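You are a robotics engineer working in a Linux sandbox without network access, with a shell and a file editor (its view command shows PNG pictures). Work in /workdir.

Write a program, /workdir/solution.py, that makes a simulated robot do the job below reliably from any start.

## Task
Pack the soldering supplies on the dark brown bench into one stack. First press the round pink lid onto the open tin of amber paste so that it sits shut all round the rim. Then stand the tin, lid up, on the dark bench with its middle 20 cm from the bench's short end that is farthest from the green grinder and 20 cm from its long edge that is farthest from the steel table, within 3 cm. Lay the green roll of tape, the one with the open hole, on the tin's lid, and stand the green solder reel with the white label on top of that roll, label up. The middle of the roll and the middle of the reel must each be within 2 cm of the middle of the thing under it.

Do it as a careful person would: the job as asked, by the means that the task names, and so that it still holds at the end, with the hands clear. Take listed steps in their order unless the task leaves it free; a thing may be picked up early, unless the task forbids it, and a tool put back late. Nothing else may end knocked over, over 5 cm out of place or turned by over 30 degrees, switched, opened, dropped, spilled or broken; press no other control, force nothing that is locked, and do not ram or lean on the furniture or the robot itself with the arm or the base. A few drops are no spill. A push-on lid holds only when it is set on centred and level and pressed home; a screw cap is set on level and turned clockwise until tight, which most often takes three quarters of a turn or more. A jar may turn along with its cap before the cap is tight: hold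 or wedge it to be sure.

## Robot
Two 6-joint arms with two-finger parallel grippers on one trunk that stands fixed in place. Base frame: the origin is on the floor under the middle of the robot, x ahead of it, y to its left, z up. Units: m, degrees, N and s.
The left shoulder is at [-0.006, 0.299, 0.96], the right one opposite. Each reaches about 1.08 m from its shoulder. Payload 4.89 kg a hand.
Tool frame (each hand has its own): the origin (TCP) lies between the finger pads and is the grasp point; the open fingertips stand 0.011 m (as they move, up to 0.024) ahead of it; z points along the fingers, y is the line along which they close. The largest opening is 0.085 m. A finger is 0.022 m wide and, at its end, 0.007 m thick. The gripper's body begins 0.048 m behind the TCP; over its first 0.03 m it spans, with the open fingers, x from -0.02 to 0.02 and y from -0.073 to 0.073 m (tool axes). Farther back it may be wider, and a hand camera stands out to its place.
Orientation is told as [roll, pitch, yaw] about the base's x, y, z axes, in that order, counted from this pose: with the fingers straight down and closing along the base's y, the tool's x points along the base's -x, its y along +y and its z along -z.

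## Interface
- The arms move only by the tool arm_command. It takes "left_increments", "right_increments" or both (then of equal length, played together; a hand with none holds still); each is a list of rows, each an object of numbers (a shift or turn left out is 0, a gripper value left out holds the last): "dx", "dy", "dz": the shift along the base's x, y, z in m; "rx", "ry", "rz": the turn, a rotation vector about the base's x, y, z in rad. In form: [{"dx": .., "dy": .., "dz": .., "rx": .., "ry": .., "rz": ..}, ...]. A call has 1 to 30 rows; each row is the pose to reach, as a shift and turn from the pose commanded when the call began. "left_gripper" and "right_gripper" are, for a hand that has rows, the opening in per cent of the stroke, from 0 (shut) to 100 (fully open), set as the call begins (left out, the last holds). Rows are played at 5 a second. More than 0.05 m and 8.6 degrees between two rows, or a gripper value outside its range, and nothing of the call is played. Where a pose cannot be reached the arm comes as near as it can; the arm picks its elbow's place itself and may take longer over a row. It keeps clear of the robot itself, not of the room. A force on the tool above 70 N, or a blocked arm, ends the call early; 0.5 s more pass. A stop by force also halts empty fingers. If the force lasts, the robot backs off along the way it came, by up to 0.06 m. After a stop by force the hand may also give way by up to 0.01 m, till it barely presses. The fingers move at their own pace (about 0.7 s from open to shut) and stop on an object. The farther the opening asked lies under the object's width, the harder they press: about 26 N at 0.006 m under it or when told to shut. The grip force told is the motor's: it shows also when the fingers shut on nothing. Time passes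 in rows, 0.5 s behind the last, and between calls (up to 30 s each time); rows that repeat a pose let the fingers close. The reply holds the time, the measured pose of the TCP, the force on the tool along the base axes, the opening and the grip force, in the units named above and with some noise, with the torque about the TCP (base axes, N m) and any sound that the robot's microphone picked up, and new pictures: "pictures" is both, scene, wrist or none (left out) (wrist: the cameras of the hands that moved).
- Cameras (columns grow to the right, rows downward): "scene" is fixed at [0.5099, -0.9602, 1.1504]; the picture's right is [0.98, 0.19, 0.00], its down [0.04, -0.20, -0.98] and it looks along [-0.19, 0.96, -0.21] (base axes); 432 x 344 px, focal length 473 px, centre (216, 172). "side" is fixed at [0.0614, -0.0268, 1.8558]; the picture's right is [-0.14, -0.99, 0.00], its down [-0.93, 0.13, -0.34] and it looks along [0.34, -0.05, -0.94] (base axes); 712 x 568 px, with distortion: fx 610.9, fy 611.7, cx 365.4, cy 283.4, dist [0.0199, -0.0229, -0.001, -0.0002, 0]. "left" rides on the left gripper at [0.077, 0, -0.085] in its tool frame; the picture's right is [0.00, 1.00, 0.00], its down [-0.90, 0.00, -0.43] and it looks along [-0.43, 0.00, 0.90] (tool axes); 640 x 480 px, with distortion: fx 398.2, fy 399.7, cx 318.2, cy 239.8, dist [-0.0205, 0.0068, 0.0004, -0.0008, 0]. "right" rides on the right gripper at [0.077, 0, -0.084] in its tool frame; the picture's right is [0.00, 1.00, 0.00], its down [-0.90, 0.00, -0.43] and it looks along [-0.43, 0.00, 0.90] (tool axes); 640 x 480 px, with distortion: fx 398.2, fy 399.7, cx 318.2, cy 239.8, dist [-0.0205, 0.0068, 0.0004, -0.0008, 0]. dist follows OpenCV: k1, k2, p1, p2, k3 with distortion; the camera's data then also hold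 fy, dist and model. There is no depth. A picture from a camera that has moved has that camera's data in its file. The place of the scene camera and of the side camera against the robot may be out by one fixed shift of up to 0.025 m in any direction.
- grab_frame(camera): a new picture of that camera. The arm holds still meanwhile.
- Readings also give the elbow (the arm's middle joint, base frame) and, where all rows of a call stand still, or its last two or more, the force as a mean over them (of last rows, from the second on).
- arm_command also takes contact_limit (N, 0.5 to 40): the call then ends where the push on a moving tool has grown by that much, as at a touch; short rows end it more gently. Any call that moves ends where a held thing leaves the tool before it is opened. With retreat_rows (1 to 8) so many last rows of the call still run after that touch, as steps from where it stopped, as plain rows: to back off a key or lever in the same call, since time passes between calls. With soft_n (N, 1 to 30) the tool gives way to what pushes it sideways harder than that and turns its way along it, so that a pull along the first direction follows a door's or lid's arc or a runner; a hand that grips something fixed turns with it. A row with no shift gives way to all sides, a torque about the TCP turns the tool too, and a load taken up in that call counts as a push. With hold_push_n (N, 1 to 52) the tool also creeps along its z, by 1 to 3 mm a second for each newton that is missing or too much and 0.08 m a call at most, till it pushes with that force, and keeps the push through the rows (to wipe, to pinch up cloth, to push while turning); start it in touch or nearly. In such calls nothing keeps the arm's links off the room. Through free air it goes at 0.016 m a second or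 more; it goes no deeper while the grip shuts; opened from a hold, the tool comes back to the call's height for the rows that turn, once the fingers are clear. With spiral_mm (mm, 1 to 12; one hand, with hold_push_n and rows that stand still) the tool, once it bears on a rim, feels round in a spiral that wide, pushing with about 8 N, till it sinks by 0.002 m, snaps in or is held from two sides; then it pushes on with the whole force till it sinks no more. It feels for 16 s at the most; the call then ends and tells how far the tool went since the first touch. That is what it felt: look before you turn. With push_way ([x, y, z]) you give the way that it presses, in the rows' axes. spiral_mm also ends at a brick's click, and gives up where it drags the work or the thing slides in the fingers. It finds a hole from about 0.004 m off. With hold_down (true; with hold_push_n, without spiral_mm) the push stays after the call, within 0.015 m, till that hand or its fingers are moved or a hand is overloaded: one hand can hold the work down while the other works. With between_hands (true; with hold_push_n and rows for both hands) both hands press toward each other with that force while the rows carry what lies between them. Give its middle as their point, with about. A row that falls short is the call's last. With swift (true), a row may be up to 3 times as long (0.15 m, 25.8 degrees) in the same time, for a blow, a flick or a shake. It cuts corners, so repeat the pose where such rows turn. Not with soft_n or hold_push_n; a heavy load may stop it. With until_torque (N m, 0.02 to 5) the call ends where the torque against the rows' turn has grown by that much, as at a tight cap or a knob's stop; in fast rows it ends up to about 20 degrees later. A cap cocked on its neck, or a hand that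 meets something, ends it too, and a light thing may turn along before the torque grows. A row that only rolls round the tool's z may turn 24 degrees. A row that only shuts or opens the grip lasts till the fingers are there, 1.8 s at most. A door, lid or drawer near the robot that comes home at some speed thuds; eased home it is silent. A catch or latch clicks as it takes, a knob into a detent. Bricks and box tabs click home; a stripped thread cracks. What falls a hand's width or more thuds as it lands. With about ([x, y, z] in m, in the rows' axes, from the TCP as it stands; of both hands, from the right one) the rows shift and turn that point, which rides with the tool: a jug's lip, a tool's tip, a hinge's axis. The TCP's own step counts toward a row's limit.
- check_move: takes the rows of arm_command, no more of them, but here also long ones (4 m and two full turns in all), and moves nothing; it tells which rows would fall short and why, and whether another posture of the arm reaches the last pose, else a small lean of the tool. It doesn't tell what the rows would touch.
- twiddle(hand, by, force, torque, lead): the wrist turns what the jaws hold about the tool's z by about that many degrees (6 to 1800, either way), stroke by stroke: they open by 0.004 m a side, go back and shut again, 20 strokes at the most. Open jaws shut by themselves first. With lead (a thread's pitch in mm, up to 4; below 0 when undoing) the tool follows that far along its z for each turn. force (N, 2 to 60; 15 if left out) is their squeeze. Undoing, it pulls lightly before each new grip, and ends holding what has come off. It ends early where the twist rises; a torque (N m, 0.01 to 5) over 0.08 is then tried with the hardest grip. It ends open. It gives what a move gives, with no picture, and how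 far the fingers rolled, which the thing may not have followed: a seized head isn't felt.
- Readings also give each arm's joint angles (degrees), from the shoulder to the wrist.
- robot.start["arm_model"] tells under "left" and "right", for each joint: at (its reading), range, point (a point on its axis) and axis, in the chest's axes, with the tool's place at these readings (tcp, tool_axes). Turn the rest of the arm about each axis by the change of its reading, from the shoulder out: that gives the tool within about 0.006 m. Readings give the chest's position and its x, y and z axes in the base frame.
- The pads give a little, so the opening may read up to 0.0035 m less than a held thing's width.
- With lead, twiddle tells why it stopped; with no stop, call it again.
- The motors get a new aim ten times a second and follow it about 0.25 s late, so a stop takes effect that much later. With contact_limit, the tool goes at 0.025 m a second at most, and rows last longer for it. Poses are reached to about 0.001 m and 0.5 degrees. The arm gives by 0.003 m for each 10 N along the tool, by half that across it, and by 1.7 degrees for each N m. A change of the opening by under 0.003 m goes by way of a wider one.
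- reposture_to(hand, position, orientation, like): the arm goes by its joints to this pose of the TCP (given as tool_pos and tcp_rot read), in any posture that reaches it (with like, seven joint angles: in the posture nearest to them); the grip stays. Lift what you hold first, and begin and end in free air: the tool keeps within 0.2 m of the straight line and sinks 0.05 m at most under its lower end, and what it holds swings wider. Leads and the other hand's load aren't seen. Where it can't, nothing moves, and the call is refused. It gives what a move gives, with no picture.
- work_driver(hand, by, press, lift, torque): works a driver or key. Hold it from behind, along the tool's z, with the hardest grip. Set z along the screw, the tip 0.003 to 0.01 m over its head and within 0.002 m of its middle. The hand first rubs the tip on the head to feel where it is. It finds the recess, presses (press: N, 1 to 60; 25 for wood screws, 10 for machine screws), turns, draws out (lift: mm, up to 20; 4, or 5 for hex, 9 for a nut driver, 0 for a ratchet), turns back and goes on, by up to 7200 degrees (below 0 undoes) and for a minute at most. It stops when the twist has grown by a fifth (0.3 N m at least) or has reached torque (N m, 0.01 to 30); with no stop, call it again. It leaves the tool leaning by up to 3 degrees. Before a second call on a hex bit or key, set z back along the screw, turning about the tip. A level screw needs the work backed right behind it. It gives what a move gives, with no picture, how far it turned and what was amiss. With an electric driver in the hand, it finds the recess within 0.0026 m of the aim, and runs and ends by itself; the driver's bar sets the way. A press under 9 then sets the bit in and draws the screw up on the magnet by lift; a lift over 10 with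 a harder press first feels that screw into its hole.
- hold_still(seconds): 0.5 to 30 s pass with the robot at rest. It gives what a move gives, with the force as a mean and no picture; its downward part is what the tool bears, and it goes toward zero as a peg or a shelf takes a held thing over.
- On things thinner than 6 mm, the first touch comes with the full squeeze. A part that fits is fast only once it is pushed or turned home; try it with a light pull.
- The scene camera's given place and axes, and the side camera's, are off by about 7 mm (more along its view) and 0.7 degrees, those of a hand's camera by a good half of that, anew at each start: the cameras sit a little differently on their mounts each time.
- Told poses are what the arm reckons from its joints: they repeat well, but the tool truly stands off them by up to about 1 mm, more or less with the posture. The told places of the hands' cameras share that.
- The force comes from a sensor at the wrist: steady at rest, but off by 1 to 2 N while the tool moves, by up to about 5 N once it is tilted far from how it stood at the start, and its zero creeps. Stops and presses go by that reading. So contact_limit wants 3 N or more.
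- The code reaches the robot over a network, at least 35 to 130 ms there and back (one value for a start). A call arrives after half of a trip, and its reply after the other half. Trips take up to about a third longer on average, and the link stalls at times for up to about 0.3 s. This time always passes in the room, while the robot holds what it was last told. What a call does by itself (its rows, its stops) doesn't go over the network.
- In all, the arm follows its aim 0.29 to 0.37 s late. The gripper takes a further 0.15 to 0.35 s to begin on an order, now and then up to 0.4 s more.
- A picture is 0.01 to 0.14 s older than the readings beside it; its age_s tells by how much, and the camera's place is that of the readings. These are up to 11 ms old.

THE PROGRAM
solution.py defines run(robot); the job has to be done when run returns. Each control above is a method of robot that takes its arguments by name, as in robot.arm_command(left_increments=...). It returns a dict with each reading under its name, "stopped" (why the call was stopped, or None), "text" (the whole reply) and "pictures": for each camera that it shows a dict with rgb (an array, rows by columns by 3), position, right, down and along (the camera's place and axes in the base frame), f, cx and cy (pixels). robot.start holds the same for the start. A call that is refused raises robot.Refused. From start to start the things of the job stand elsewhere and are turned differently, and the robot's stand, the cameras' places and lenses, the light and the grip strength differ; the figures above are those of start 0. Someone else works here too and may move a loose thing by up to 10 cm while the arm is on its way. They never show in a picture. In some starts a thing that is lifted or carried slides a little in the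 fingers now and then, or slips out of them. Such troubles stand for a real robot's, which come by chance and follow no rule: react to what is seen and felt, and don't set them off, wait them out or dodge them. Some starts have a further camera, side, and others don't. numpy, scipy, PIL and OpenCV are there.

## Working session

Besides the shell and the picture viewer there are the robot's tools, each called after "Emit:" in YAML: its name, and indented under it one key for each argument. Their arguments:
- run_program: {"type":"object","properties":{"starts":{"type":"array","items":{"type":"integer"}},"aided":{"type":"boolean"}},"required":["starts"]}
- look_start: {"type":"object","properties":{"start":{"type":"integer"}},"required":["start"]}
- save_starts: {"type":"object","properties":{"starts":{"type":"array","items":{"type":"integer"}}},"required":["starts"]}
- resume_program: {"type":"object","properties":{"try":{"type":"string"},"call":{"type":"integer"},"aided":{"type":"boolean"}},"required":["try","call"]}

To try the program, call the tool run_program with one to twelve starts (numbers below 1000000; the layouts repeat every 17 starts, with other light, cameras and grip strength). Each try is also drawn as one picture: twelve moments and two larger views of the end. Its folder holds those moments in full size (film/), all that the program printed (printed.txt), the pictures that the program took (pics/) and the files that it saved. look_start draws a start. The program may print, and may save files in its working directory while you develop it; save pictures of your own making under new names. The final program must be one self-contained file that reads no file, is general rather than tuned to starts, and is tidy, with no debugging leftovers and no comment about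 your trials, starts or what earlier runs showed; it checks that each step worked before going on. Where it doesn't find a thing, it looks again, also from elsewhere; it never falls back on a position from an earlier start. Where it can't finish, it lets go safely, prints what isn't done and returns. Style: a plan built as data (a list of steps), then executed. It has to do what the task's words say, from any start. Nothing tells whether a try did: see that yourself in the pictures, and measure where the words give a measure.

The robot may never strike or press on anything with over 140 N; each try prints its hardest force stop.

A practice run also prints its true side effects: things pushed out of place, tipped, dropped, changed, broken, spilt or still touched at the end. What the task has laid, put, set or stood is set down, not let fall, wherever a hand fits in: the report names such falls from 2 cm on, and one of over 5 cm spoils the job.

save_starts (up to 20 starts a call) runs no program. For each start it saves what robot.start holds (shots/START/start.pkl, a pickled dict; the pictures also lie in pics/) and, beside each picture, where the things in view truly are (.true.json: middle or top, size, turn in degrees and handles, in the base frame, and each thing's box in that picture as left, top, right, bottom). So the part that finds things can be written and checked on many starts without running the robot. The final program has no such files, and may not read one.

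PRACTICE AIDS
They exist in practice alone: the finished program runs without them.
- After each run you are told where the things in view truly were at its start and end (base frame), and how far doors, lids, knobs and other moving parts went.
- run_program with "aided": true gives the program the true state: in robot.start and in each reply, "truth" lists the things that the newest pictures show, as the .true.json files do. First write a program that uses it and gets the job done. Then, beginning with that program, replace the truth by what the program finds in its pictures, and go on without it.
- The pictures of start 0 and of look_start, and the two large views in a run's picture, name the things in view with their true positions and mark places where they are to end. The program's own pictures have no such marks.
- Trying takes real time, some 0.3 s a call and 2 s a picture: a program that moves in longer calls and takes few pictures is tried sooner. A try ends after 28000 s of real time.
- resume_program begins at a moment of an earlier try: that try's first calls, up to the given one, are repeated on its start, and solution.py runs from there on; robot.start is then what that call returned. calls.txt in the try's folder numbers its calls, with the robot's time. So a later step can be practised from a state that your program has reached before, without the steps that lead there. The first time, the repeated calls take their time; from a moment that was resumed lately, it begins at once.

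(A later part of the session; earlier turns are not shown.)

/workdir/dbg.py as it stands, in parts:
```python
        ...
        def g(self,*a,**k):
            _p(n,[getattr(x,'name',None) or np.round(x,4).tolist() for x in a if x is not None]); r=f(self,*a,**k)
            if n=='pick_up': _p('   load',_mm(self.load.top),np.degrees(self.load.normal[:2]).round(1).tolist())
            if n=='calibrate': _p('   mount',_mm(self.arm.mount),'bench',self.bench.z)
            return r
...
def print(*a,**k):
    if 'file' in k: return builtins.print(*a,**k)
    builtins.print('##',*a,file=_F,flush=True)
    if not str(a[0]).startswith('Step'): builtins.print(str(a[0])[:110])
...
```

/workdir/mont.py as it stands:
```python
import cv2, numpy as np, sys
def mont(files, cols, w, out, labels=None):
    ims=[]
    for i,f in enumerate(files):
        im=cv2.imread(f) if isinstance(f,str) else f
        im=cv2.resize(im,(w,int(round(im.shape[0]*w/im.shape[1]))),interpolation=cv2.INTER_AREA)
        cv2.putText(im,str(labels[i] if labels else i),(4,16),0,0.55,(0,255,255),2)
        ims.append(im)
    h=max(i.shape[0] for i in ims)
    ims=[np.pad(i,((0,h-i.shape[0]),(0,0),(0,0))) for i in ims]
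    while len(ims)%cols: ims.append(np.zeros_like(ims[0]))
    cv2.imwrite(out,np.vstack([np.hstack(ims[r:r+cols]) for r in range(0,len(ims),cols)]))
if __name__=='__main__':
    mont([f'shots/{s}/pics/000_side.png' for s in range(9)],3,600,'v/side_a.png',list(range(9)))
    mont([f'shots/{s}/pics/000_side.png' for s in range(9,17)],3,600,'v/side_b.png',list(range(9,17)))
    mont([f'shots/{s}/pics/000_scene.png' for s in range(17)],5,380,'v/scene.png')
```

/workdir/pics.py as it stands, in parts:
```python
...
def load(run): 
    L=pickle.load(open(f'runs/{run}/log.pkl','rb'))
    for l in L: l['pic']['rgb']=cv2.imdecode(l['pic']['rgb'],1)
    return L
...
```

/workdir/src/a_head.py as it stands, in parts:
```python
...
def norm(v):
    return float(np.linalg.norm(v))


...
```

```bash
cd /workdir && cat src/f_plan.py; cat src/dbg.py src/inj.py src/scen.py 2>/dev/null || cat dbg.py inj.py scen.py; cat pics.py; ls runs
```

```text
# ---------------------------------------------------------------- the plan

@dataclass(frozen=True)
class Step:
    words: str
    action: Callable
    check: Callable
    thing: Kind
    where: object  # the thing under it, or its distances from the short end and the long edge


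PLAN = [
    Step("press the lid onto the tin", Job.press_on, Job.is_shut, LID, TIN),
    Step("stand the tin on its spot", Job.stand_on_spot, Job.is_on_spot, SHUT_TIN, (0.20, 0.20)),
    Step("lay the tape on the lid", Job.lay_on, Job.lies_on, TAPE, SHUT_TIN),
    Step("stand the reel on the tape", Job.lay_on, Job.lies_on, REEL, TAPE),
]
ATTEMPTS = 10  # at each step


def open_steps(job):
    """The steps from the first one whose check fails."""
    done = [step.check(job, step.thing, step.where) for step in PLAN] + [False]
    return PLAN[done.index(False):]


def attempt(robot, action, *arguments):
    """Carry out an action; tell whether it went through without a setback."""
    try:
        action(*arguments)
        return True
    except (Setback, robot.Refused) as setback:
        print(f"Setback: {setback}")
        return False


def run(robot):
    job, attempts = Job(robot), Counter()
    try:
        attempt(robot, job.survey)
        while open_steps(job) and attempts[open_steps(job)[0]] < ATTEMPTS:
            step = open_steps(job)[0]
            attempts[step] += 1
            print(f"Step: {step.words}")
            if not attempt(robot, step.action, job, step.thing, step.where):
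                attempt(robot, job.recover)
    finally:
        if job.load:
            attempt(robot, job.recover)
        attempt(robot, job.park)
    for step in open_steps(job):
        print(f"Not done: {step.words}")
    if not open_steps(job):
        print("The stack is done.")


# ======== development only
import pickle, traceback, time as _time
_LOG=[]; _TR={}; _NAME={'open tin':'flux tin','lid':'flux tin lid','shut tin':'flux tin lid','tape':'insulating tape','reel':'solder reel'}
_F=open('trace.txt','w')
def _p(*a): print(*a,file=_F,flush=True)
def _mm(v): return (np.asarray(v)*1000).round(1).tolist()
def _true(kind):
    t=_TR.get(_NAME[kind.name])
    if not t: return None
    c=np.r_[t['centre'][:2],t['foot_top_z'][1]]
    if kind.name=='reel': c[:2]-=0.016*heading(t['yaw'])
    return c
def _note(r):
    for t in r.get('truth') or []: _TR[t['name']]=t
_view=Arm.view
def view(self,z):
    v=_view(self,z); _note(self.readings)
    _p('  pic',len(_LOG),self.name,self.pose.round(3).tolist())
    pic=dict(self.readings['pictures'][self.name]); pic['rgb']=cv2.imencode('.png',np.asarray(pic['rgb']))[1]
    _LOG.append(dict(pic=pic,pose=self.pose,opening=self.opening,z=z,mount=self.mount,truth=dict(_TR)))
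    return v
Arm.view=view
_cmd=Arm.command
def command(self,rows,**o):
    r=_cmd(self,rows,**o)
    extra=[x[:110] for x in r['text'].split('\n') if 'heard' in x or 'reach' in x or 'short' in x]
    _p('    t',r['time'],len(rows),o,np.round(self.pose,4).tolist(),'F',r[self.name+'_force'],'w',self.opening,r[self.name+'_finger_force'],(r['stopped'] or '')[:60],extra or '')
    return r
Arm.command=command
_can=Arm.can_pass
def can_pass(self,*c):
    ok=_can(self,*c)
    if not ok: _p('    cannot',self.name,np.round(c[-1],3).tolist())
    return ok
Arm.can_pass=can_pass
_look=Job.look
def look(self,*a,**k):
    t=_time.process_time(); f=_look(self,*a,**k)
    _p('   saw',{k.name:(_mm(d.top),round(d.tilt),None if _true(k) is None else _mm(d.top-_true(k))) for k,d in f.items()},'bench',round(self.bench.z,4),round(_time.process_time()-t,1))
    return f
Job.look=look
_cl=Job.check_load
def check_load(self):
    v=_cl(self); _p('   load',_mm(self.load.top),np.degrees(self.load.normal[:2]).round(1).tolist()); return v
Job.check_load=check_load
for _n in ('pick_up','bring_over','touch_down','let_go','recover','set_aside','calibrate','locate','inspect_stack','change_arms','straddle'):
    def _w(f,n):
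        def g(self,*a,**k):
            _p(n,[getattr(x,'name',None) or np.round(x,4).tolist() for x in a if x is not None]); r=f(self,*a,**k)
            if n=='pick_up': _p('   load',_mm(self.load.top),np.degrees(self.load.normal[:2]).round(1).tolist())
            if n=='calibrate': _p('   mount',_mm(self.arm.mount),'bench',self.bench.z)
            return r
        return g
    setattr(Job,_n,_w(getattr(Job,_n),_n))
_route=Job.route
def route(self,pose):
    r=_route(self,pose); _p('   route foot heights',np.round((r[:,2]-self.bench.z-self.load.kind.height-self.load.top[2])*1000).astype(int).tolist())
    cv2.imwrite(f'heights_{len(_LOG):03d}.png',(self.heights(self.load.kind)*3000).clip(0,255).astype(np.uint8)[::-1,::-1]); return r
Job.route=route
_run=run
import builtins
def print(*a,**k):
    if 'file' in k: return builtins.print(*a,**k)
    builtins.print('##',*a,file=_F,flush=True)
    if not str(a[0]).startswith('Step'): builtins.print(str(a[0])[:110])
def run(robot):
    try: _run(robot)
    finally: pickle.dump(_LOG,open('log.pkl','wb'))


# ======== fault injection, development only
_TINS={1:(0.509,-0.321),2:(0.568,-0.196),3:(0.399,0.019),4:(0.38,-0.049),5:(0.435,0.061),6:(0.551,-0.248),7:(0.442,-0.14),8:(0.391,-0.144),0:(0.423,-0.229),9:(0.266,-0.118),12:(0.429,-0.154),14:(0.646,-0.071)}
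_Q={}
_bo=Job.bring_over
def bring_over(self,foot,base=None):
    if not _Q:
        c=_TR['flux tin']['centre']; s=min(_TINS,key=lambda s:norm(np.array(_TINS[s])-c[:2])); _Q.update({'s':s,**_SCEN.get(s,{})})
    foot=_bo(self,foot,base); load=self.load; q=_Q.get(load.kind.name)
    if q and base:
        how,r,a=q.pop(0); off=at_height(r*0.001*heading(a),0); yaw=self.arm.pose[5]
        print('inject',load.kind.name,how,r,a) if False else print(f'inject {load.kind.name} {how} {r} {a}')
        if how=='off': self.haul(load.pose_for(foot+off+0.006*UP,yaw),step=0.01,within=0.0004)
        else:
            self.haul(load.pose_for(foot+off+0.014*UP,yaw),step=0.01); self.arm.set_opening(0.085); self.check_grip()
    return foot
Job.bring_over=bring_over
_SCEN={1:{'lid':[('off',2.5,0),('off',2.0,0),('off',1.5,0),('off',1.0,0)],'tape':[('drop',48,180)]},
 3:{'lid':[('off',2.5,90),('off',2.0,90),('off',1.5,90),('off',1.0,90)],'reel':[('drop',38,0)]},
 6:{'lid':[('drop',50,180),('drop',20,90)],'tape':[('drop',60,90)],'reel':[('drop',55,0)]},
 7:{'lid':[('off',45,150),('drop',65,180)],'reel':[('drop',20,0),('drop',80,0)]}}
import pickle,sys,cv2,numpy as np
from mont import mont
def load(run): 
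    L=pickle.load(open(f'runs/{run}/log.pkl','rb'))
    for l in L: l['pic']['rgb']=cv2.imdecode(l['pic']['rgb'],1)
    return L
if __name__=='__main__':
    ims=[];lab=[]
    for a in sys.argv[2:]:
        run,idx=a.split(':'); L=load(run)
        for i in idx.split(','): ims.append(L[int(i)]['pic']['rgb'][...,::-1].copy()); lab.append(f'{run[4:]}:{i}')
    c=int(sys.argv[1]); mont(ims,c,min(640,1800//c),'v/p.png',lab)
002_start0
003_start0
004_start0
005_start0
006_start0
007_start0
008_start0
009_start1
009_start10
009_start11
009_start13
009_start14
009_start15
009_start2
009_start3
009_start4
009_start5
009_start6
009_start9
010_start0
011_start0
011_start12
011_start14
011_start7
012_start1
013_start0
013_start14
013_start2
013_start4
013_start5
013_start9
014_start1
014_start3
014_start6
014_start7
```

```bash
cd /workdir && python pics.py 3 014_start3:42,43 014_start6:66,67 014_start7:61,67; grep -n "##" runs/014_start6/trace.txt | head -60
```

```text
23:## Step: press the lid onto the tin
81:## inject lid drop 50 180
84:## Setback: the lid slipped out of the fingers
89:## Step: press the lid onto the tin
120:## Setback: the lid cannot be made out in the fingers
132:## Step: press the lid onto the tin
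166:## inject lid drop 20 90
169:## Setback: the lid slipped out of the fingers
174:## Step: press the lid onto the tin
198:## Setback: the open tin is not where it was
210:## Step: press the lid onto the tin
264:## Step: stand the tin on its spot
306:## Step: lay the tape on the lid
339:## inject tape drop 60 90
342:## Setback: the tape slipped out of the fingers
347:## Step: lay the tape on the lid
391:## Step: stand the reel on the tape
424:## inject reel drop 55 0
427:## Setback: the reel slipped out of the fingers
432:## Step: stand the reel on the tape
446:## Setback: the reel is not where it was
450:## Step: stand the reel on the tape
464:## Setback: the reel is not where it was
468:## Step: stand the reel on the tape
487:## Setback: the reel is not between the fingers
493:## Step: stand the reel on the tape
507:## Setback: the reel is not where it was
511:## Step: stand the reel on the tape
530:## Setback: the reel is not between the fingers
536:## Step: stand the reel on the tape
550:## Setback: the reel is not where it was
554:## Step: stand the reel on the tape
568:## Setback: the reel is not where it was
572:## Step: stand the reel on the tape
586:## Setback: the reel is not where it was
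590:## Step: stand the reel on the tape
609:## Setback: the reel is not between the fingers
616:## Not done: stand the reel on the tape
```

View /workdir/v/p.png

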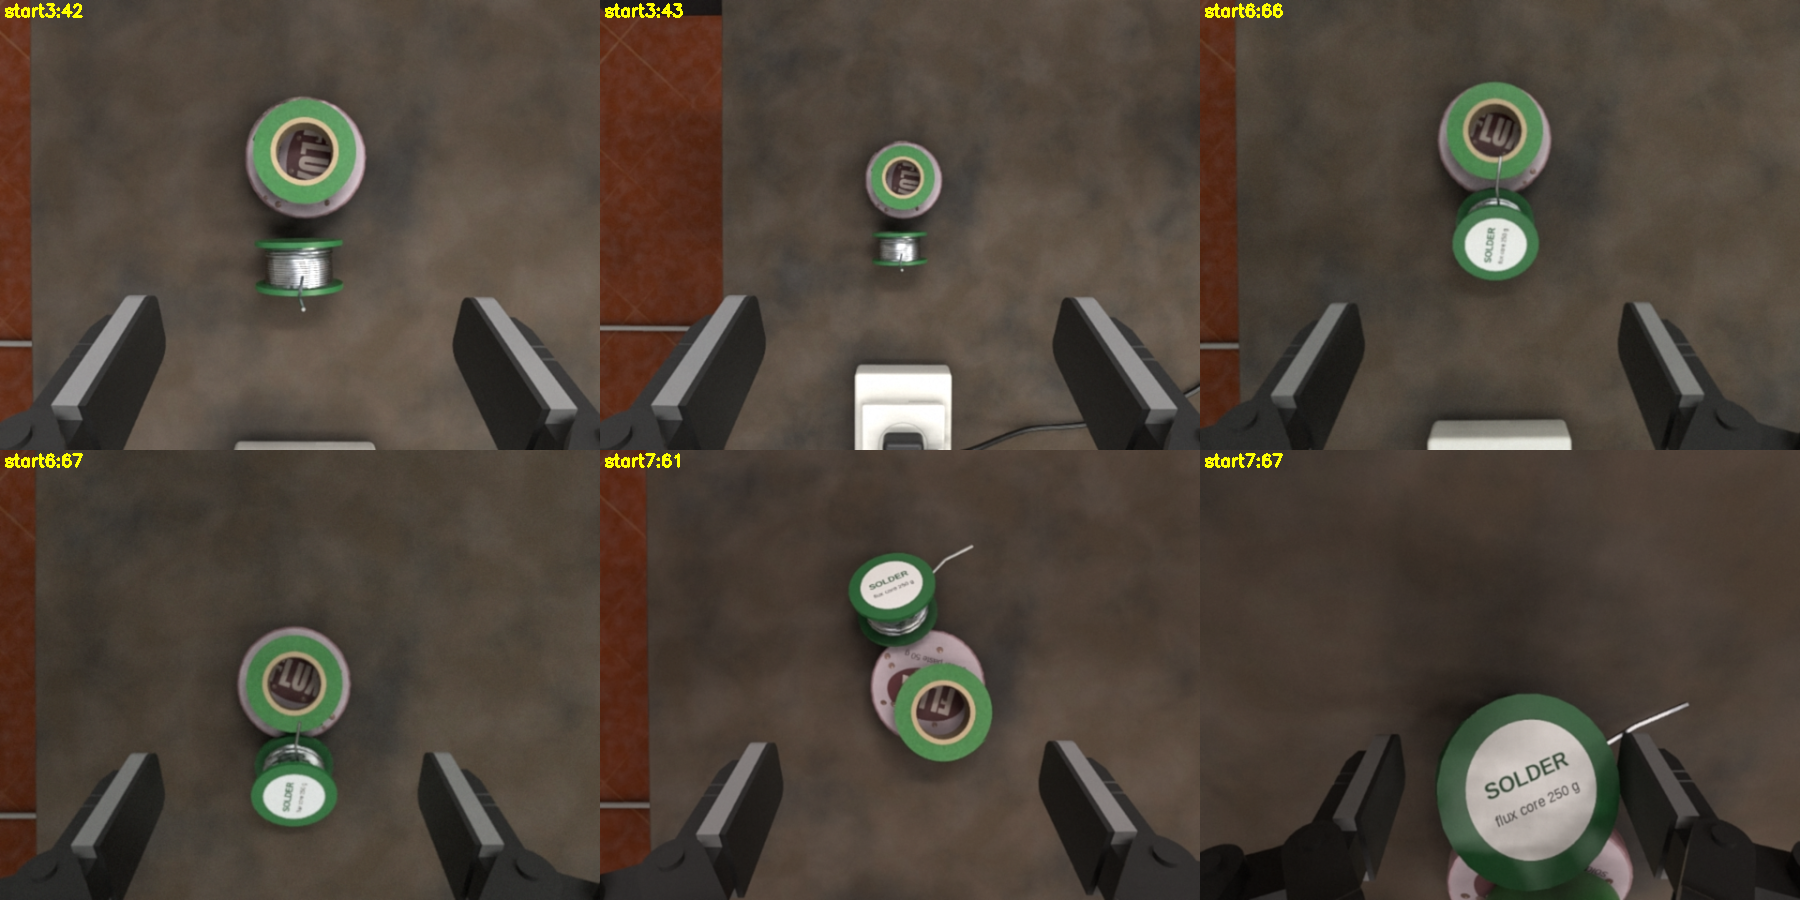

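```bash
cd /workdir && sed -n 424,492p runs/014_start6/trace.txt | cut -c1-260
```

```text
## inject reel drop 55 0
    t 444.3 6 {} [0.5084, -0.2009, 0.9246, 0.2, 0.3, 0.0] F [-0.2, 0.1, -2.3] w 0.0552 19.4  
    t 446.5 4 {'right_gripper': 99.99999999999999} [0.5084, -0.201, 0.9246, 0.2, 0.3, 0.5] F [-0.2, 0.5, 0.6] w 0.0853 0.1  
## Setback: the reel slipped out of the fingers
recover []
let_go []
    t 448.2 5 {} [0.508, -0.2011, 0.9449, 0.2, 0.3, 0.5] F [0.3, -0.1, 0.7] w 0.0853 0.1  
    t 449.6 3 {} [0.5084, -0.2008, 1.0245, 0.2, 0.2, 0.5] F [-0.4, 0.3, 0.5] w 0.0853 0.1  
## Step: stand the reel on the tape
locate ['reel']
    t 451.6 4 {} [0.54, -0.2017, 1.0098, 0.0, 24.9, -0.4] F [1.3, 0.1, 0.7] w 0.0853 0.0  
  pic 66 right [0.54, -0.202, 1.01, 0.0, 24.9, -0.4]
   saw {'tape': ([442.5, -200.9, 884.2], 0, [-0.5, 0.1, 1.2]), 'reel': ([516.2, -201.2, 882.9], 29, [4.4, -0.0, -29.1])} bench 0.839 1.3
locate ['tape']
    t 454.2 2 {} [0.4745, -0.2003, 1.0095, 0.0, 25.0, 0.1] F [1.1, 0.2, 1.1] w 0.0853 0.1  
  pic 67 right [0.474, -0.2, 1.01, 0.0, 25.0, 0.1]
   saw {'tape': ([443.0, -201.0, 884.4], 0, [-0.0, -0.0, 1.4]), 'reel': ([495.4, -200.9, 921.3], 0, [-16.5, 0.3, 9.3])} bench 0.839 0.9
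pick_up ['reel']
    t 457.8 4 {'right_gripper': 84.70588235294119} [0.4742, -0.2005, 1.0093, 0.0, 25.0, 0.0] F [1.2, 0.2, 0.8] w 0.0725 0.1  
    t 459.8 6 {} [0.4953, -0.2004, 1.0154, 0.0, 0.4, -29.8] F [-0.2, 0.0, 0.9] w 0.0725 0.0  
  pic 68 right [0.495, -0.2, 1.015, 0.0, 0.4, -29.8]
   saw {'tape': ([442.1, -200.8, 884.0], 0, [-0.9, 0.2, 1.0]), 'reel': ([515.2, -200.8, 883.0], 29, [3.3, 0.4, -29.0])} bench 0.839 1.0
## Setback: the reel is not where it was
recover []
let_go []
    t 462.6 4 {'right_gripper': 99.99999999999999} [0.4955, -0.2004, 1.0152, -0.1, 0.3, -29.8] F [-0.4, 0.3, 0.6] w 0.0853 0.1  
## Step: stand the reel on the tape
locate ['reel']
    t 464.9 6 {} [0.5462, -0.2008, 1.0089, 0.0, 24.9, -0.1] F [0.3, 0.1, 0.7] w 0.0853 0.1  
  pic 69 right [0.546, -0.201, 1.009, 0.0, 24.9, -0.1]
   saw {'tape': ([442.4, -200.7, 884.2], 0, [-0.6, 0.3, 1.2]), 'reel': ([509.1, -200.7, 916.9], 0, [-2.7, 0.5, 4.9])} bench 0.839 1.1
locate ['tape']
    t 467.4 2 {} [0.4746, -0.2009, 1.0094, 0.0, 24.8, -0.1] F [1.6, 0.7, 1.1] w 0.0853 0.1  
  pic 70 right [0.475, -0.201, 1.009, 0.0, 24.8, -0.1]
   saw {'tape': ([442.6, -200.7, 884.0], 0, [-0.4, 0.3, 1.0]), 'reel': ([495.0, -200.8, 921.0], 0, [-16.8, 0.4, 9.0])} bench 0.839 0.9
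pick_up ['reel']
    t 470.6 4 {'right_gripper': 84.70588235294119} [0.4741, -0.2012, 1.0096, 0.0, 24.9, -0.1] F [1.4, 0.1, 0.5] w 0.0725 0.1  
    t 472.6 6 {} [0.4947, -0.2006, 1.015, 0.0, 0.0, -30.0] F [-0.2, -0.2, 0.4] w 0.0725 0.1  
  pic 71 right [0.495, -0.201, 1.015, 0.0, 0.0, -30.0]
   saw {'tape': ([442.3, -200.6, 883.8], 0, [-0.7, 0.4, 0.8]), 'reel': ([515.3, -200.6, 883.0], 29, [3.4, 0.6, -29.0])} bench 0.839 1.1
## Setback: the reel is not where it was
recover []
let_go []
    t 475.7 4 {'right_gripper': 99.99999999999999} [0.4946, -0.2007, 1.015, 0.0, 0.0, -30.0] F [-0.4, -0.4, 0.5] w 0.0853 0.0  
## Step: stand the reel on the tape
locate ['reel']
    t 478.1 6 {} [0.5478, -0.2006, 1.0098, 0.3, 25.1, 0.2] F [0.8, 0.6, 1.1] w 0.0853 0.0  
  pic 72 right [0.548, -0.201, 1.01, 0.3, 25.1, 0.2]
   saw {'tape': ([442.7, -201.0, 884.0], 0, [-0.3, 0.0, 1.0]), 'reel': ([509.8, -201.0, 916.8], 0, [-2.1, 0.2, 4.8])} bench 0.839 1.4
locate ['tape']
    t 480.9 2 {} [0.4744, -0.2012, 1.0097, -0.3, 25.0, -0.1] F [1.1, -0.4, 0.4] w 0.0853 0.0  
  pic 73 right [0.474, -0.201, 1.01, -0.3, 25.0, -0.1]
   saw {'tape': ([443.1, -201.0, 884.3], 0, [0.1, 0.0, 1.3]), 'reel': ([495.5, -201.0, 921.3], 0, [-16.4, 0.2, 9.3])} bench 0.839 0.8
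pick_up ['reel']
    t 483.9 4 {'right_gripper': 84.70588235294119} [0.4745, -0.2012, 1.0097, -0.3, 25.1, -0.1] F [1.1, 0.4, 0.2] w 0.0725 0.0  
    t 485.8 6 {} [0.4948, -0.201, 1.0146, 0.1, -0.2, -29.9] F [-0.2, -0.1, 0.1] w 0.0725 0.0  
  pic 74 right [0.495, -0.201, 1.015, 0.1, -0.2, -29.9]
   saw {'tape': ([442.2, -200.6, 883.8], 0, [-0.8, 0.4, 0.8]), 'reel': ([491.6, -192.9, 918.3], 0, [-20.2, 8.4, 6.3])} bench 0.839 0.9
    t 488.4 4 {} [0.4918, -0.1926, 0.9422, 0.0, -0.2, -29.9] F [-0.2, -0.3, 0.6] w 0.0725 0.0  
straddle ['reel', 0.9123]
    t 490.3 6 {'contact_limit': 4.0} [0.4919, -0.1931, 0.9205, 0.1, -0.2, -29.9] F [0.3, 0.1, 0.8] w 0.0725 0.1  
    t 492.9 9 {'contact_limit': 4.0} [0.4919, -0.1931, 0.9127, 0.1, -0.2, -29.9] F [0.8, 0.0, 0.6] w 0.0725 0.1  
  pic 75 right [0.492, -0.193, 0.913, 0.1, -0.2, -29.9]
## Setback: the reel is not between the fingers
recover []
let_go []
    t 494.9 5 {} [0.4917, -0.1932, 0.9323, 0.1, -0.3, -29.9] F [0.1, 0.2, 0.1] w 0.0725 0.0  
    t 496.2 3 {} [0.4916, -0.1929, 1.0126, 0.1, -0.3, -29.9] F [0.3, 0.2, 0.2] w 0.0725 0.0  
    t 498.2 4 {'right_gripper': 99.99999999999999} [0.4918, -0.1929, 1.0127, 0.1, -0.3, -29.9] F [0.4, -0.2, 0.2] w 0.0853 0.1  
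```

```bash
cd /workdir && cat tv.py; cat t7.py | head -40; cat runs/014_start3/printed.txt | tail -30
```

```text
import pickle, sys, time, numpy as np
exec(''.join(open(f'src/{n}.py').read() for n in ('a_head','b_view','c_bench')))
NAME={'open tin':'flux tin','lid':'flux tin lid','shut tin':'flux tin lid','tape':'insulating tape','reel':'solder reel'}
def mk(l,mount=None):
    st=l['state']; h=l['cam']
    return View(l['pic'],np.r_[st[h+'_tool_pos'],st[h+'_tcp_rot']],st[h+'_grip_width'],0.84,mount)
def true_top(l,k):
    t=l['truth'].get(NAME[k.name]); 
    if t is None: return None
    c=np.r_[t['centre'][:2],t['foot_top_z'][1]]
    if k is REEL: c[:2]-=0.016*heading(t['yaw'])
    return c
S=[1,2,3,4,5,6,9,10,11,13,14,15]
LOG={s:pickle.load(open(f'runs/009_start{s}/log.pkl','rb')) for s in S}
exec(open('tv.py').read())
from mont import mont
ims=[]
for s in S:
    b=Bench(); b.z=0.84; L=LOG[s]; g=np.array(L[-1]['truth']['side bench']['top'][:2])+[0,-0.13]
    V=[mk(l) for l in L[2:8]]; D=[v.find(TIN,[0.84]) for v in V]; t=time.time(); m,top=fit_mount(TIN,list(zip(V,D))); tf=time.time()-t
    out=[]
    for mount in (None,m):
        for l in L[:2]:
            v=mk(l,mount); t=time.time(); ok=b.find_corner(v); tc=time.time()-t
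            out.append(((b.corner+0.2*b.inward.sum(0)-g)*1000).round(0).tolist() if ok else None)
    for l in L[:2]: t=time.time(); b.paint(mk(l,m)); tp=time.time()-t
    w=[]
    for l in L:
        if l['tag'].startswith('solder reel'):
            v=mk(l,m); d=v.find(REEL,[0.84]); b.paint(v); u=v.wire_direction(d); w.append(round(np.degrees(np.arctan2(u[1],u[0]))))
    print(s,out,((top-true_top(L[-1],TIN))*1000).round(1),w,round(tf,2),round(tc,2),round(tp,2))
    im=np.zeros(MAP.shape[:2]+(3,),np.uint8); im[np.isfinite(b.slant)]=60; im[b.clutter&b.surface]=255; im[b.clutter&~b.surface]=(0,0,120)
    c=np.array(L[-1]['truth']['tape measure']['centre'][:2]); p=lambda q:tuple(np.rint((q-MAP[0,0])/CELL).astype(int)[::-1].tolist())
    cv2.rectangle(im,p(c-[0.016,0.036]),p(c+[0.016,0.036]),(0,200,0),1)
    ims.append(np.ascontiguousarray(im[:340,80:560][::-1,::-1]))
mont(ims,4,480,'v/clut.png',S)
inject lid off 2.5 90
Setback: the lid did not snap shut
Setback: the open tin is not where it was
inject reel drop 38 0
Setback: the reel slipped out of the fingers
Setback: the reel is nowhere to be seen
Setback: the reel is nowhere to be seen
Setback: the reel is nowhere to be seen
Setback: the reel is nowhere to be seen
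Setback: the reel is nowhere to be seen
Setback: the reel is nowhere to be seen
Setback: the reel is nowhere to be seen
Setback: the reel is nowhere to be seen
Setback: the reel is nowhere to be seen
Not done: stand the reel on the tape
```

View /workdir/start0/pics/000_side.png

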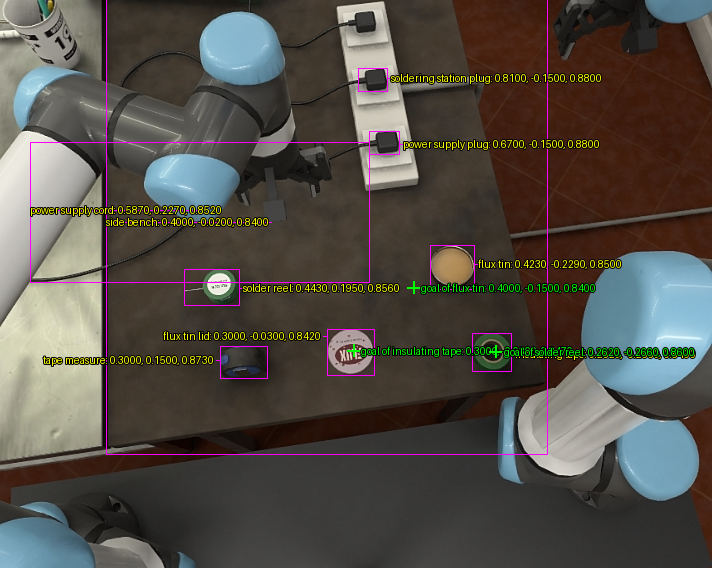

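```bash
cd /workdir && python - <<'E'
import pickle,numpy as np,glob,json
for s in range(17):
    T={}
    for f in glob.glob(f'shots/{s}/pics/*.true.json'):
        d=json.load(open(f)); 
        for t in (d if isinstance(d,list) else d.get('things',d)): T[t['name']]=t
    if s==0: print(list(T)); print(T['side bench'])
    b=np.array(T['side bench']['top'][:2]); g=b+[0,-0.13]
    print(s,'goal',g.round(2),{k:(np.array(T[k].get('centre',T[k].get('top'))[:2])-g).round(2).tolist() for k in T if k not in('side bench',) and ('centre' in T[k] or 'top' in T[k]) and np.linalg.norm(np.array(T[k].get('centre',T[k].get('top'))[:2])-g)<0.6})
E
grep "route foot" runs/013_*/trace.txt | cut -c1-200
```

```text
['flux tin', 'side bench', 'insulating tape', 'flux tin lid', 'solder reel', 'tape measure', 'power supply cord', 'power supply plug', 'soldering station plug']
{'name': 'side bench', 'top': [0.4, -0.02, 0.84], 'size': [0.5, 0.32], 'yaw': 90.0, 'box': [-8, -5, 643, 485]}
0 goal [ 0.4  -0.15] {'flux tin': [0.02, -0.08], 'insulating tape': [-0.14, -0.12], 'flux tin lid': [-0.1, 0.12], 'solder reel': [0.04, 0.34], 'tape measure': [-0.1, 0.3], 'power supply cord': [0.19, 0.38], 'power supply plug': [0.27, 0.0], 'soldering station plug': [0.41, 0.0]}
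1 goal [ 0.4 -0.2] {'flux tin': [0.11, -0.12], 'insulating tape': [-0.02, -0.12], 'flux tin lid': [-0.1, 0.1], 'solder reel': [0.07, 0.33], 'power supply plug': [0.27, 0.0], 'power supply cord': [0.19, 0.38], 'tape measure': [-0.1, 0.28], 'soldering station plug': [0.41, 0.0]}
2 goal [ 0.45 -0.15] {'flux tin': [0.12, -0.05], 'insulating tape': [-0.1, 0.08], 'flux tin lid': [-0.1, 0.19], 'solder reel': [-0.02, 0.24], 'power supply cord': [0.19, 0.38], 'power supply plug': [0.27, 0.0], 'tape measure': [-0.1, 0.37], 'soldering station plug': [0.41, 0.0]}
3 goal [ 0.4  -0.15] {'flux tin': [-0.0, 0.17], 'insulating tape': [-0.15, 0.12], 'flux tin lid': [-0.1, 0.24], 'solder reel': [0.05, 0.36], 'power supply plug': [0.27, 0.0], 'soldering station plug': [0.41, 0.0], 'power supply cord': [0.19, 0.38], 'grinder plug': [0.55, 0.0], 'tape measure': [-0.1, 0.42]}
4 goal [ 0.4  -0.15] {'flux tin': [-0.02, 0.1], 'insulating tape': [-0.16, -0.04], 'flux tin lid': [-0.1, 0.24], 'solder reel': [-0.17, 0.35], 'power supply cord': [0.19, 0.38], 'power supply plug': [0.27, 0.0], 'tape measure': [-0.1, 0.43], 'soldering station plug': [0.41, 0.0]}
5 goal [ 0.4  -0.15] {'flux tin': [0.03, 0.21], 'insulating tape': [-0.08, 0.1], 'flux tin lid': [-0.14, 0.28], 'solder reel': [-0.07, 0.23], 'power supply plug': [0.27, 0.0], 'power supply cord': [0.19, 0.38], 'soldering station plug': [0.41, 0.0], 'tape measure': [-0.14, 0.46]}
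6 goal [ 0.45 -0.2 ] {'flux tin': [0.1, -0.05], 'insulating tape': [-0.09, -0.08], 'flux tin lid': [-0.1, 0.11], 'solder reel': [0.04, 0.27], 'tape measure': [-0.1, 0.29], 'power supply cord': [0.19, 0.38], 'power supply plug': [0.27, 0.0]}
7 goal [ 0.4  -0.15] {'flux tin': [0.04, 0.01], 'insulating tape': [0.05, -0.11], 'flux tin lid': [-0.1, 0.16], 'solder reel': [-0.09, 0.07], 'power supply cord': [0.19, 0.38], 'power supply plug': [0.27, 0.0], 'tape measure': [-0.1, 0.34], 'soldering station plug': [0.41, 0.0]}
8 goal [ 0.4 -0.2] {'flux tin': [-0.01, 0.06], 'insulating tape': [-0.11, -0.02], 'flux tin lid': [-0.1, 0.13], 'solder reel': [0.05, 0.23], 'tape measure': [-0.1, 0.31], 'power supply cord': [0.19, 0.38], 'power supply plug': [0.27, 0.0], 'soldering station plug': [0.41, 0.0]}
9 goal [ 0.4  -0.15] {'flux tin': [-0.13, 0.03], 'insulating tape': [0.07, -0.11], 'flux tin lid': [-0.1, 0.15], 'solder reel': [-0.03, 0.37], 'power supply cord': [0.19, 0.38], 'power supply plug': [0.27, 0.0], 'soldering station plug': [0.41, 0.0], 'tape measure': [-0.1, 0.33]}
10 goal [ 0.4 -0.1] {'flux tin': [-0.06, 0.13], 'insulating tape': [-0.06, -0.1], 'flux tin lid': [-0.1, 0.25], 'solder reel': [-0.03, 0.39], 'power supply cord': [0.19, 0.38], 'power supply plug': [0.27, 0.0], 'tape measure': [-0.1, 0.43], 'soldering station plug': [0.41, 0.0]}
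11 goal [ 0.4 -0.2] {'flux tin': [0.0, -0.12], 'insulating tape': [-0.16, 0.03], 'flux tin lid': [-0.1, 0.19], 'solder reel': [0.06, 0.29], 'power supply cord': [0.19, 0.38], 'tape measure': [-0.1, 0.37], 'power supply plug': [0.27, 0.0]}
12 goal [ 0.4  -0.15] {'flux tin': [0.03, -0.0], 'insulating tape': [0.02, -0.13], 'flux tin lid': [-0.1, 0.12], 'solder reel': [0.02, 0.32], 'power supply cord': [0.19, 0.38], 'power supply plug': [0.27, 0.0], 'tape measure': [-0.1, 0.3], 'soldering station plug': [0.41, 0.0]}
13 goal [ 0.45 -0.1 ] {'flux tin': [-0.02, -0.07], 'insulating tape': [0.09, -0.07], 'flux tin lid': [-0.1, 0.12], 'solder reel': [-0.01, 0.26], 'power supply cord': [0.19, 0.38], 'tape measure': [-0.1, 0.3], 'power supply plug': [0.27, 0.0], 'soldering station plug': [0.41, 0.0]}
14 goal [ 0.6  -0.05] {'flux tin': [0.05, -0.02], 'insulating tape': [-0.09, -0.12], 'flux tin lid': [-0.1, 0.09], 'solder reel': [0.04, 0.23], 'tape measure': [-0.1, 0.27], 'power supply cord': [0.19, 0.38], 'power supply plug': [0.27, 0.0]}
15 goal [ 0.45 -0.1 ] {'flux tin': [0.01, 0.13], 'insulating tape': [-0.15, -0.04], 'flux tin lid': [-0.15, 0.28], 'solder reel': [-0.06, 0.25], 'power supply cord': [0.19, 0.38], 'power supply plug': [0.27, 0.0], 'tape measure': [-0.15, 0.46], 'soldering station plug': [0.41, 0.0]}
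16 goal [ 0.4  -0.15] {'flux tin': [-0.11, 0.01], 'insulating tape': [0.05, 0.2], 'flux tin lid': [-0.1, 0.31], 'solder reel': [0.0, 0.32], 'power supply plug': [0.27, 0.0], 'power supply cord': [0.19, 0.38], 'soldering station plug': [0.41, 0.0], 'tape measure': [-0.1, 0.49], 'grinder plug': [0.55, 0.0]}
runs/013_start0/trace.txt:   route foot heights [40, 40, 40, 40, 40, 40, 40, 40, 40, 40, 40, 40, 40, 40, 40, 40]
runs/013_start0/trace.txt:   route foot heights [40, 40, 40, 40, 40]
runs/013_start0/trace.txt:   route foot heights [40, 40, 40, 40, 40, 40, 40]
runs/013_start0/trace.txt:   route foot heights [40, 40, 40, 40, 40]
runs/013_start0/trace.txt:   route foot heights [40, 40, 40, 40, 40, 40, 40, 40, 40, 40, 40, 41, 43, 46]
runs/013_start0/trace.txt:   route foot heights [46, 45, 44, 43, 43]
runs/013_start0/trace.txt:   route foot heights [40, 40, 40, 40, 40, 40, 40, 40, 40, 40, 40, 40, 41, 43, 46, 48, 51, 53, 56, 58, 61, 63]
runs/013_start0/trace.txt:   route foot heights [60, 61, 61, 62, 63]
runs/013_start14/trace.txt:   route foot heights [40, 40, 40, 40, 40, 40, 40, 40, 40, 40, 40, 40]
runs/013_start14/trace.txt:   route foot heights [40, 40, 40, 40, 40, 40, 40, 40, 40, 40, 40, 40, 40]
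runs/013_start14/trace.txt:   route foot heights [40, 40, 40, 40, 40]
runs/013_start14/trace.txt:   route foot heights [40, 40, 40, 40]
runs/013_start14/trace.txt:   route foot heights [40, 40, 40, 40]
runs/013_start14/trace.txt:   route foot heights [40, 40, 40, 40, 40]
runs/013_start14/trace.txt:   route foot heights [40, 40, 40, 40, 40, 40, 40, 40, 40, 40, 43, 46]
runs/013_start14/trace.txt:   route foot heights [40, 40, 40, 40, 40, 40, 40, 40, 40, 43, 46]
runs/013_start14/trace.txt:   route foot heights [47, 46, 45, 45, 44]
runs/013_start14/trace.txt:   route foot heights [40, 40, 40, 40, 40, 40, 40, 40, 52, 52, 52, 56, 60, 64]
runs/013_start14/trace.txt:   route foot heights [63, 63, 64, 64, 64]
runs/013_start2/trace.txt:   route foot heights [40, 40, 40, 40, 40, 40, 40, 40, 40, 40, 40, 40, 40, 40, 40, 40, 40, 40, 40, 41]
runs/013_start2/trace.txt:   route foot heights [40, 40, 40, 40, 41]
runs/013_start2/trace.txt:   route foot heights [40, 40, 40, 40, 40]
runs/013_start2/trace.txt:   route foot heights [40, 40, 40, 40, 40]
runs/013_start2/trace.txt:   route foot heights [40, 40, 40, 40, 40, 40, 40, 40, 40, 40, 43]
runs/013_start2/trace.txt:   route foot heights [43, 43, 44, 45, 46]
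runs/013_start2/trace.txt:   route foot heights [40, 40, 40, 40, 40, 40, 40, 51, 51, 51, 52, 56, 60, 63]
runs/013_start2/trace.txt:   route foot heights [63, 64, 64, 64, 64]
runs/013_start4/trace.txt:   route foot heights [40, 40, 40, 40, 40, 40, 40, 40, 40, 40]
runs/013_start4/trace.txt:   route foot heights [40, 40, 40, 41, 42]
runs/013_start4/trace.txt:   route foot heights [40, 40, 40, 40, 40, 40, 40, 40, 40]
runs/013_start4/trace.txt:   route foot heights [40, 40, 40, 40, 40]
runs/013_start4/trace.txt:   route foot heights [40, 40, 40, 40, 40, 40, 40, 40, 40, 40, 40, 40, 42, 44]
runs/013_start4/trace.txt:   route foot heights [44, 44, 43, 43, 43]
runs/013_start4/trace.txt:   route foot heights [40, 40, 40, 40, 40, 40, 40, 40, 40, 40, 40, 41, 43, 46, 54, 54, 54, 56, 58, 61, 63, 66]
runs/013_start4/trace.txt:   route foot heights [66, 66, 65, 65, 65]
runs/013_start5/trace.txt:   route foot heights [40, 40, 40, 40, 40, 40, 40, 40, 40, 40, 40, 40, 40, 41]
runs/013_start5/trace.txt:   route foot heights [40, 40, 40, 41, 41]
runs/013_start5/trace.txt:   route foot heights [40, 40, 40, 40, 40, 40, 40, 40, 40, 40, 40, 40]
runs/013_start5/trace.txt:   route foot heights [40, 40, 40, 40, 40]
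runs/013_start5/trace.txt:   route foot heights [40, 40, 40, 40, 40, 40, 40, 40, 40, 43, 46]
runs/013_start5/trace.txt:   route foot heights [46, 46, 45, 45, 44]
runs/013_start5/trace.txt:   route foot heights [40, 40, 40, 40, 40, 40, 40, 51, 51, 51, 51, 52, 56, 60, 63]
runs/013_start5/trace.txt:   route foot heights [64, 64, 64, 64, 64]
runs/013_start9/trace.txt:   route foot heights [40, 40, 40, 40, 40, 40, 42]
runs/013_start9/trace.txt:   route foot heights [40, 40, 41, 41, 41]
runs/013_start9/trace.txt:   route foot heights [40, 40, 40, 40, 40, 40, 40, 40, 40, 40, 40, 40]
runs/013_start9/trace.txt:   route foot heights [40, 40, 40, 40, 40]
runs/013_start9/trace.txt:   route foot heights [40, 40, 40, 40, 40, 40, 45]
runs/013_start9/trace.txt:   route foot heights [45, 45, 44, 44, 44]
runs/013_start9/trace.txt:   route foot heights [78, 78, 78, 78, 40, 40, 40, 40, 40, 40, 40, 42, 45, 47, 52, 53, 56, 58, 61, 64]
runs/013_start9/trace.txt:   route foot heights [64, 64, 64, 64, 64, 64]
```

```bash
cd /workdir && cat mont.py && python - <<'E'
import glob,cv2,numpy as np
from mont import mont
ims=[];lab=[]
for r in ['013_start0','013_start14','013_start2','013_start4','013_start5','013_start9','014_start1','014_start3','014_start6','014_start7']:
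    fs=sorted(glob.glob(f'runs/{r}/heights_*.png'))
    for f in (fs[0],fs[-1]):
        h=cv2.imread(f,0); c=(h>=209).astype(np.uint8)
        k=cv2.getStructuringElement(cv2.MORPH_ELLIPSE,(9,9))
        o=cv2.morphologyEx(c,cv2.MORPH_OPEN,k)
        im=cv2.cvtColor(h,cv2.COLOR_GRAY2BGR); im[(c>0)&(o==0)]=(0,0,255)
        ims.append(np.ascontiguousarray(im[90:440,60:520])); lab.append(r[4:]+f[-8:-4])
mont(ims,5,380,'v/p.png',lab)
E
```

```text
import cv2, numpy as np, sys
def mont(files, cols, w, out, labels=None):
    ims=[]
    for i,f in enumerate(files):
        im=cv2.imread(f) if isinstance(f,str) else f
        im=cv2.resize(im,(w,int(round(im.shape[0]*w/im.shape[1]))),interpolation=cv2.INTER_AREA)
        cv2.putText(im,str(labels[i] if labels else i),(4,16),0,0.55,(0,255,255),2)
        ims.append(im)
    h=max(i.shape[0] for i in ims)
    ims=[np.pad(i,((0,h-i.shape[0]),(0,0),(0,0))) for i in ims]
    while len(ims)%cols: ims.append(np.zeros_like(ims[0]))
    cv2.imwrite(out,np.vstack([np.hstack(ims[r:r+cols]) for r in range(0,len(ims),cols)]))
if __name__=='__main__':
    mont([f'shots/{s}/pics/000_side.png' for s in range(9)],3,600,'v/side_a.png',list(range(9)))
    mont([f'shots/{s}/pics/000_side.png' for s in range(9,17)],3,600,'v/side_b.png',list(range(9,17)))
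    mont([f'shots/{s}/pics/000_scene.png' for s in range(17)],5,380,'v/scene.png')
```

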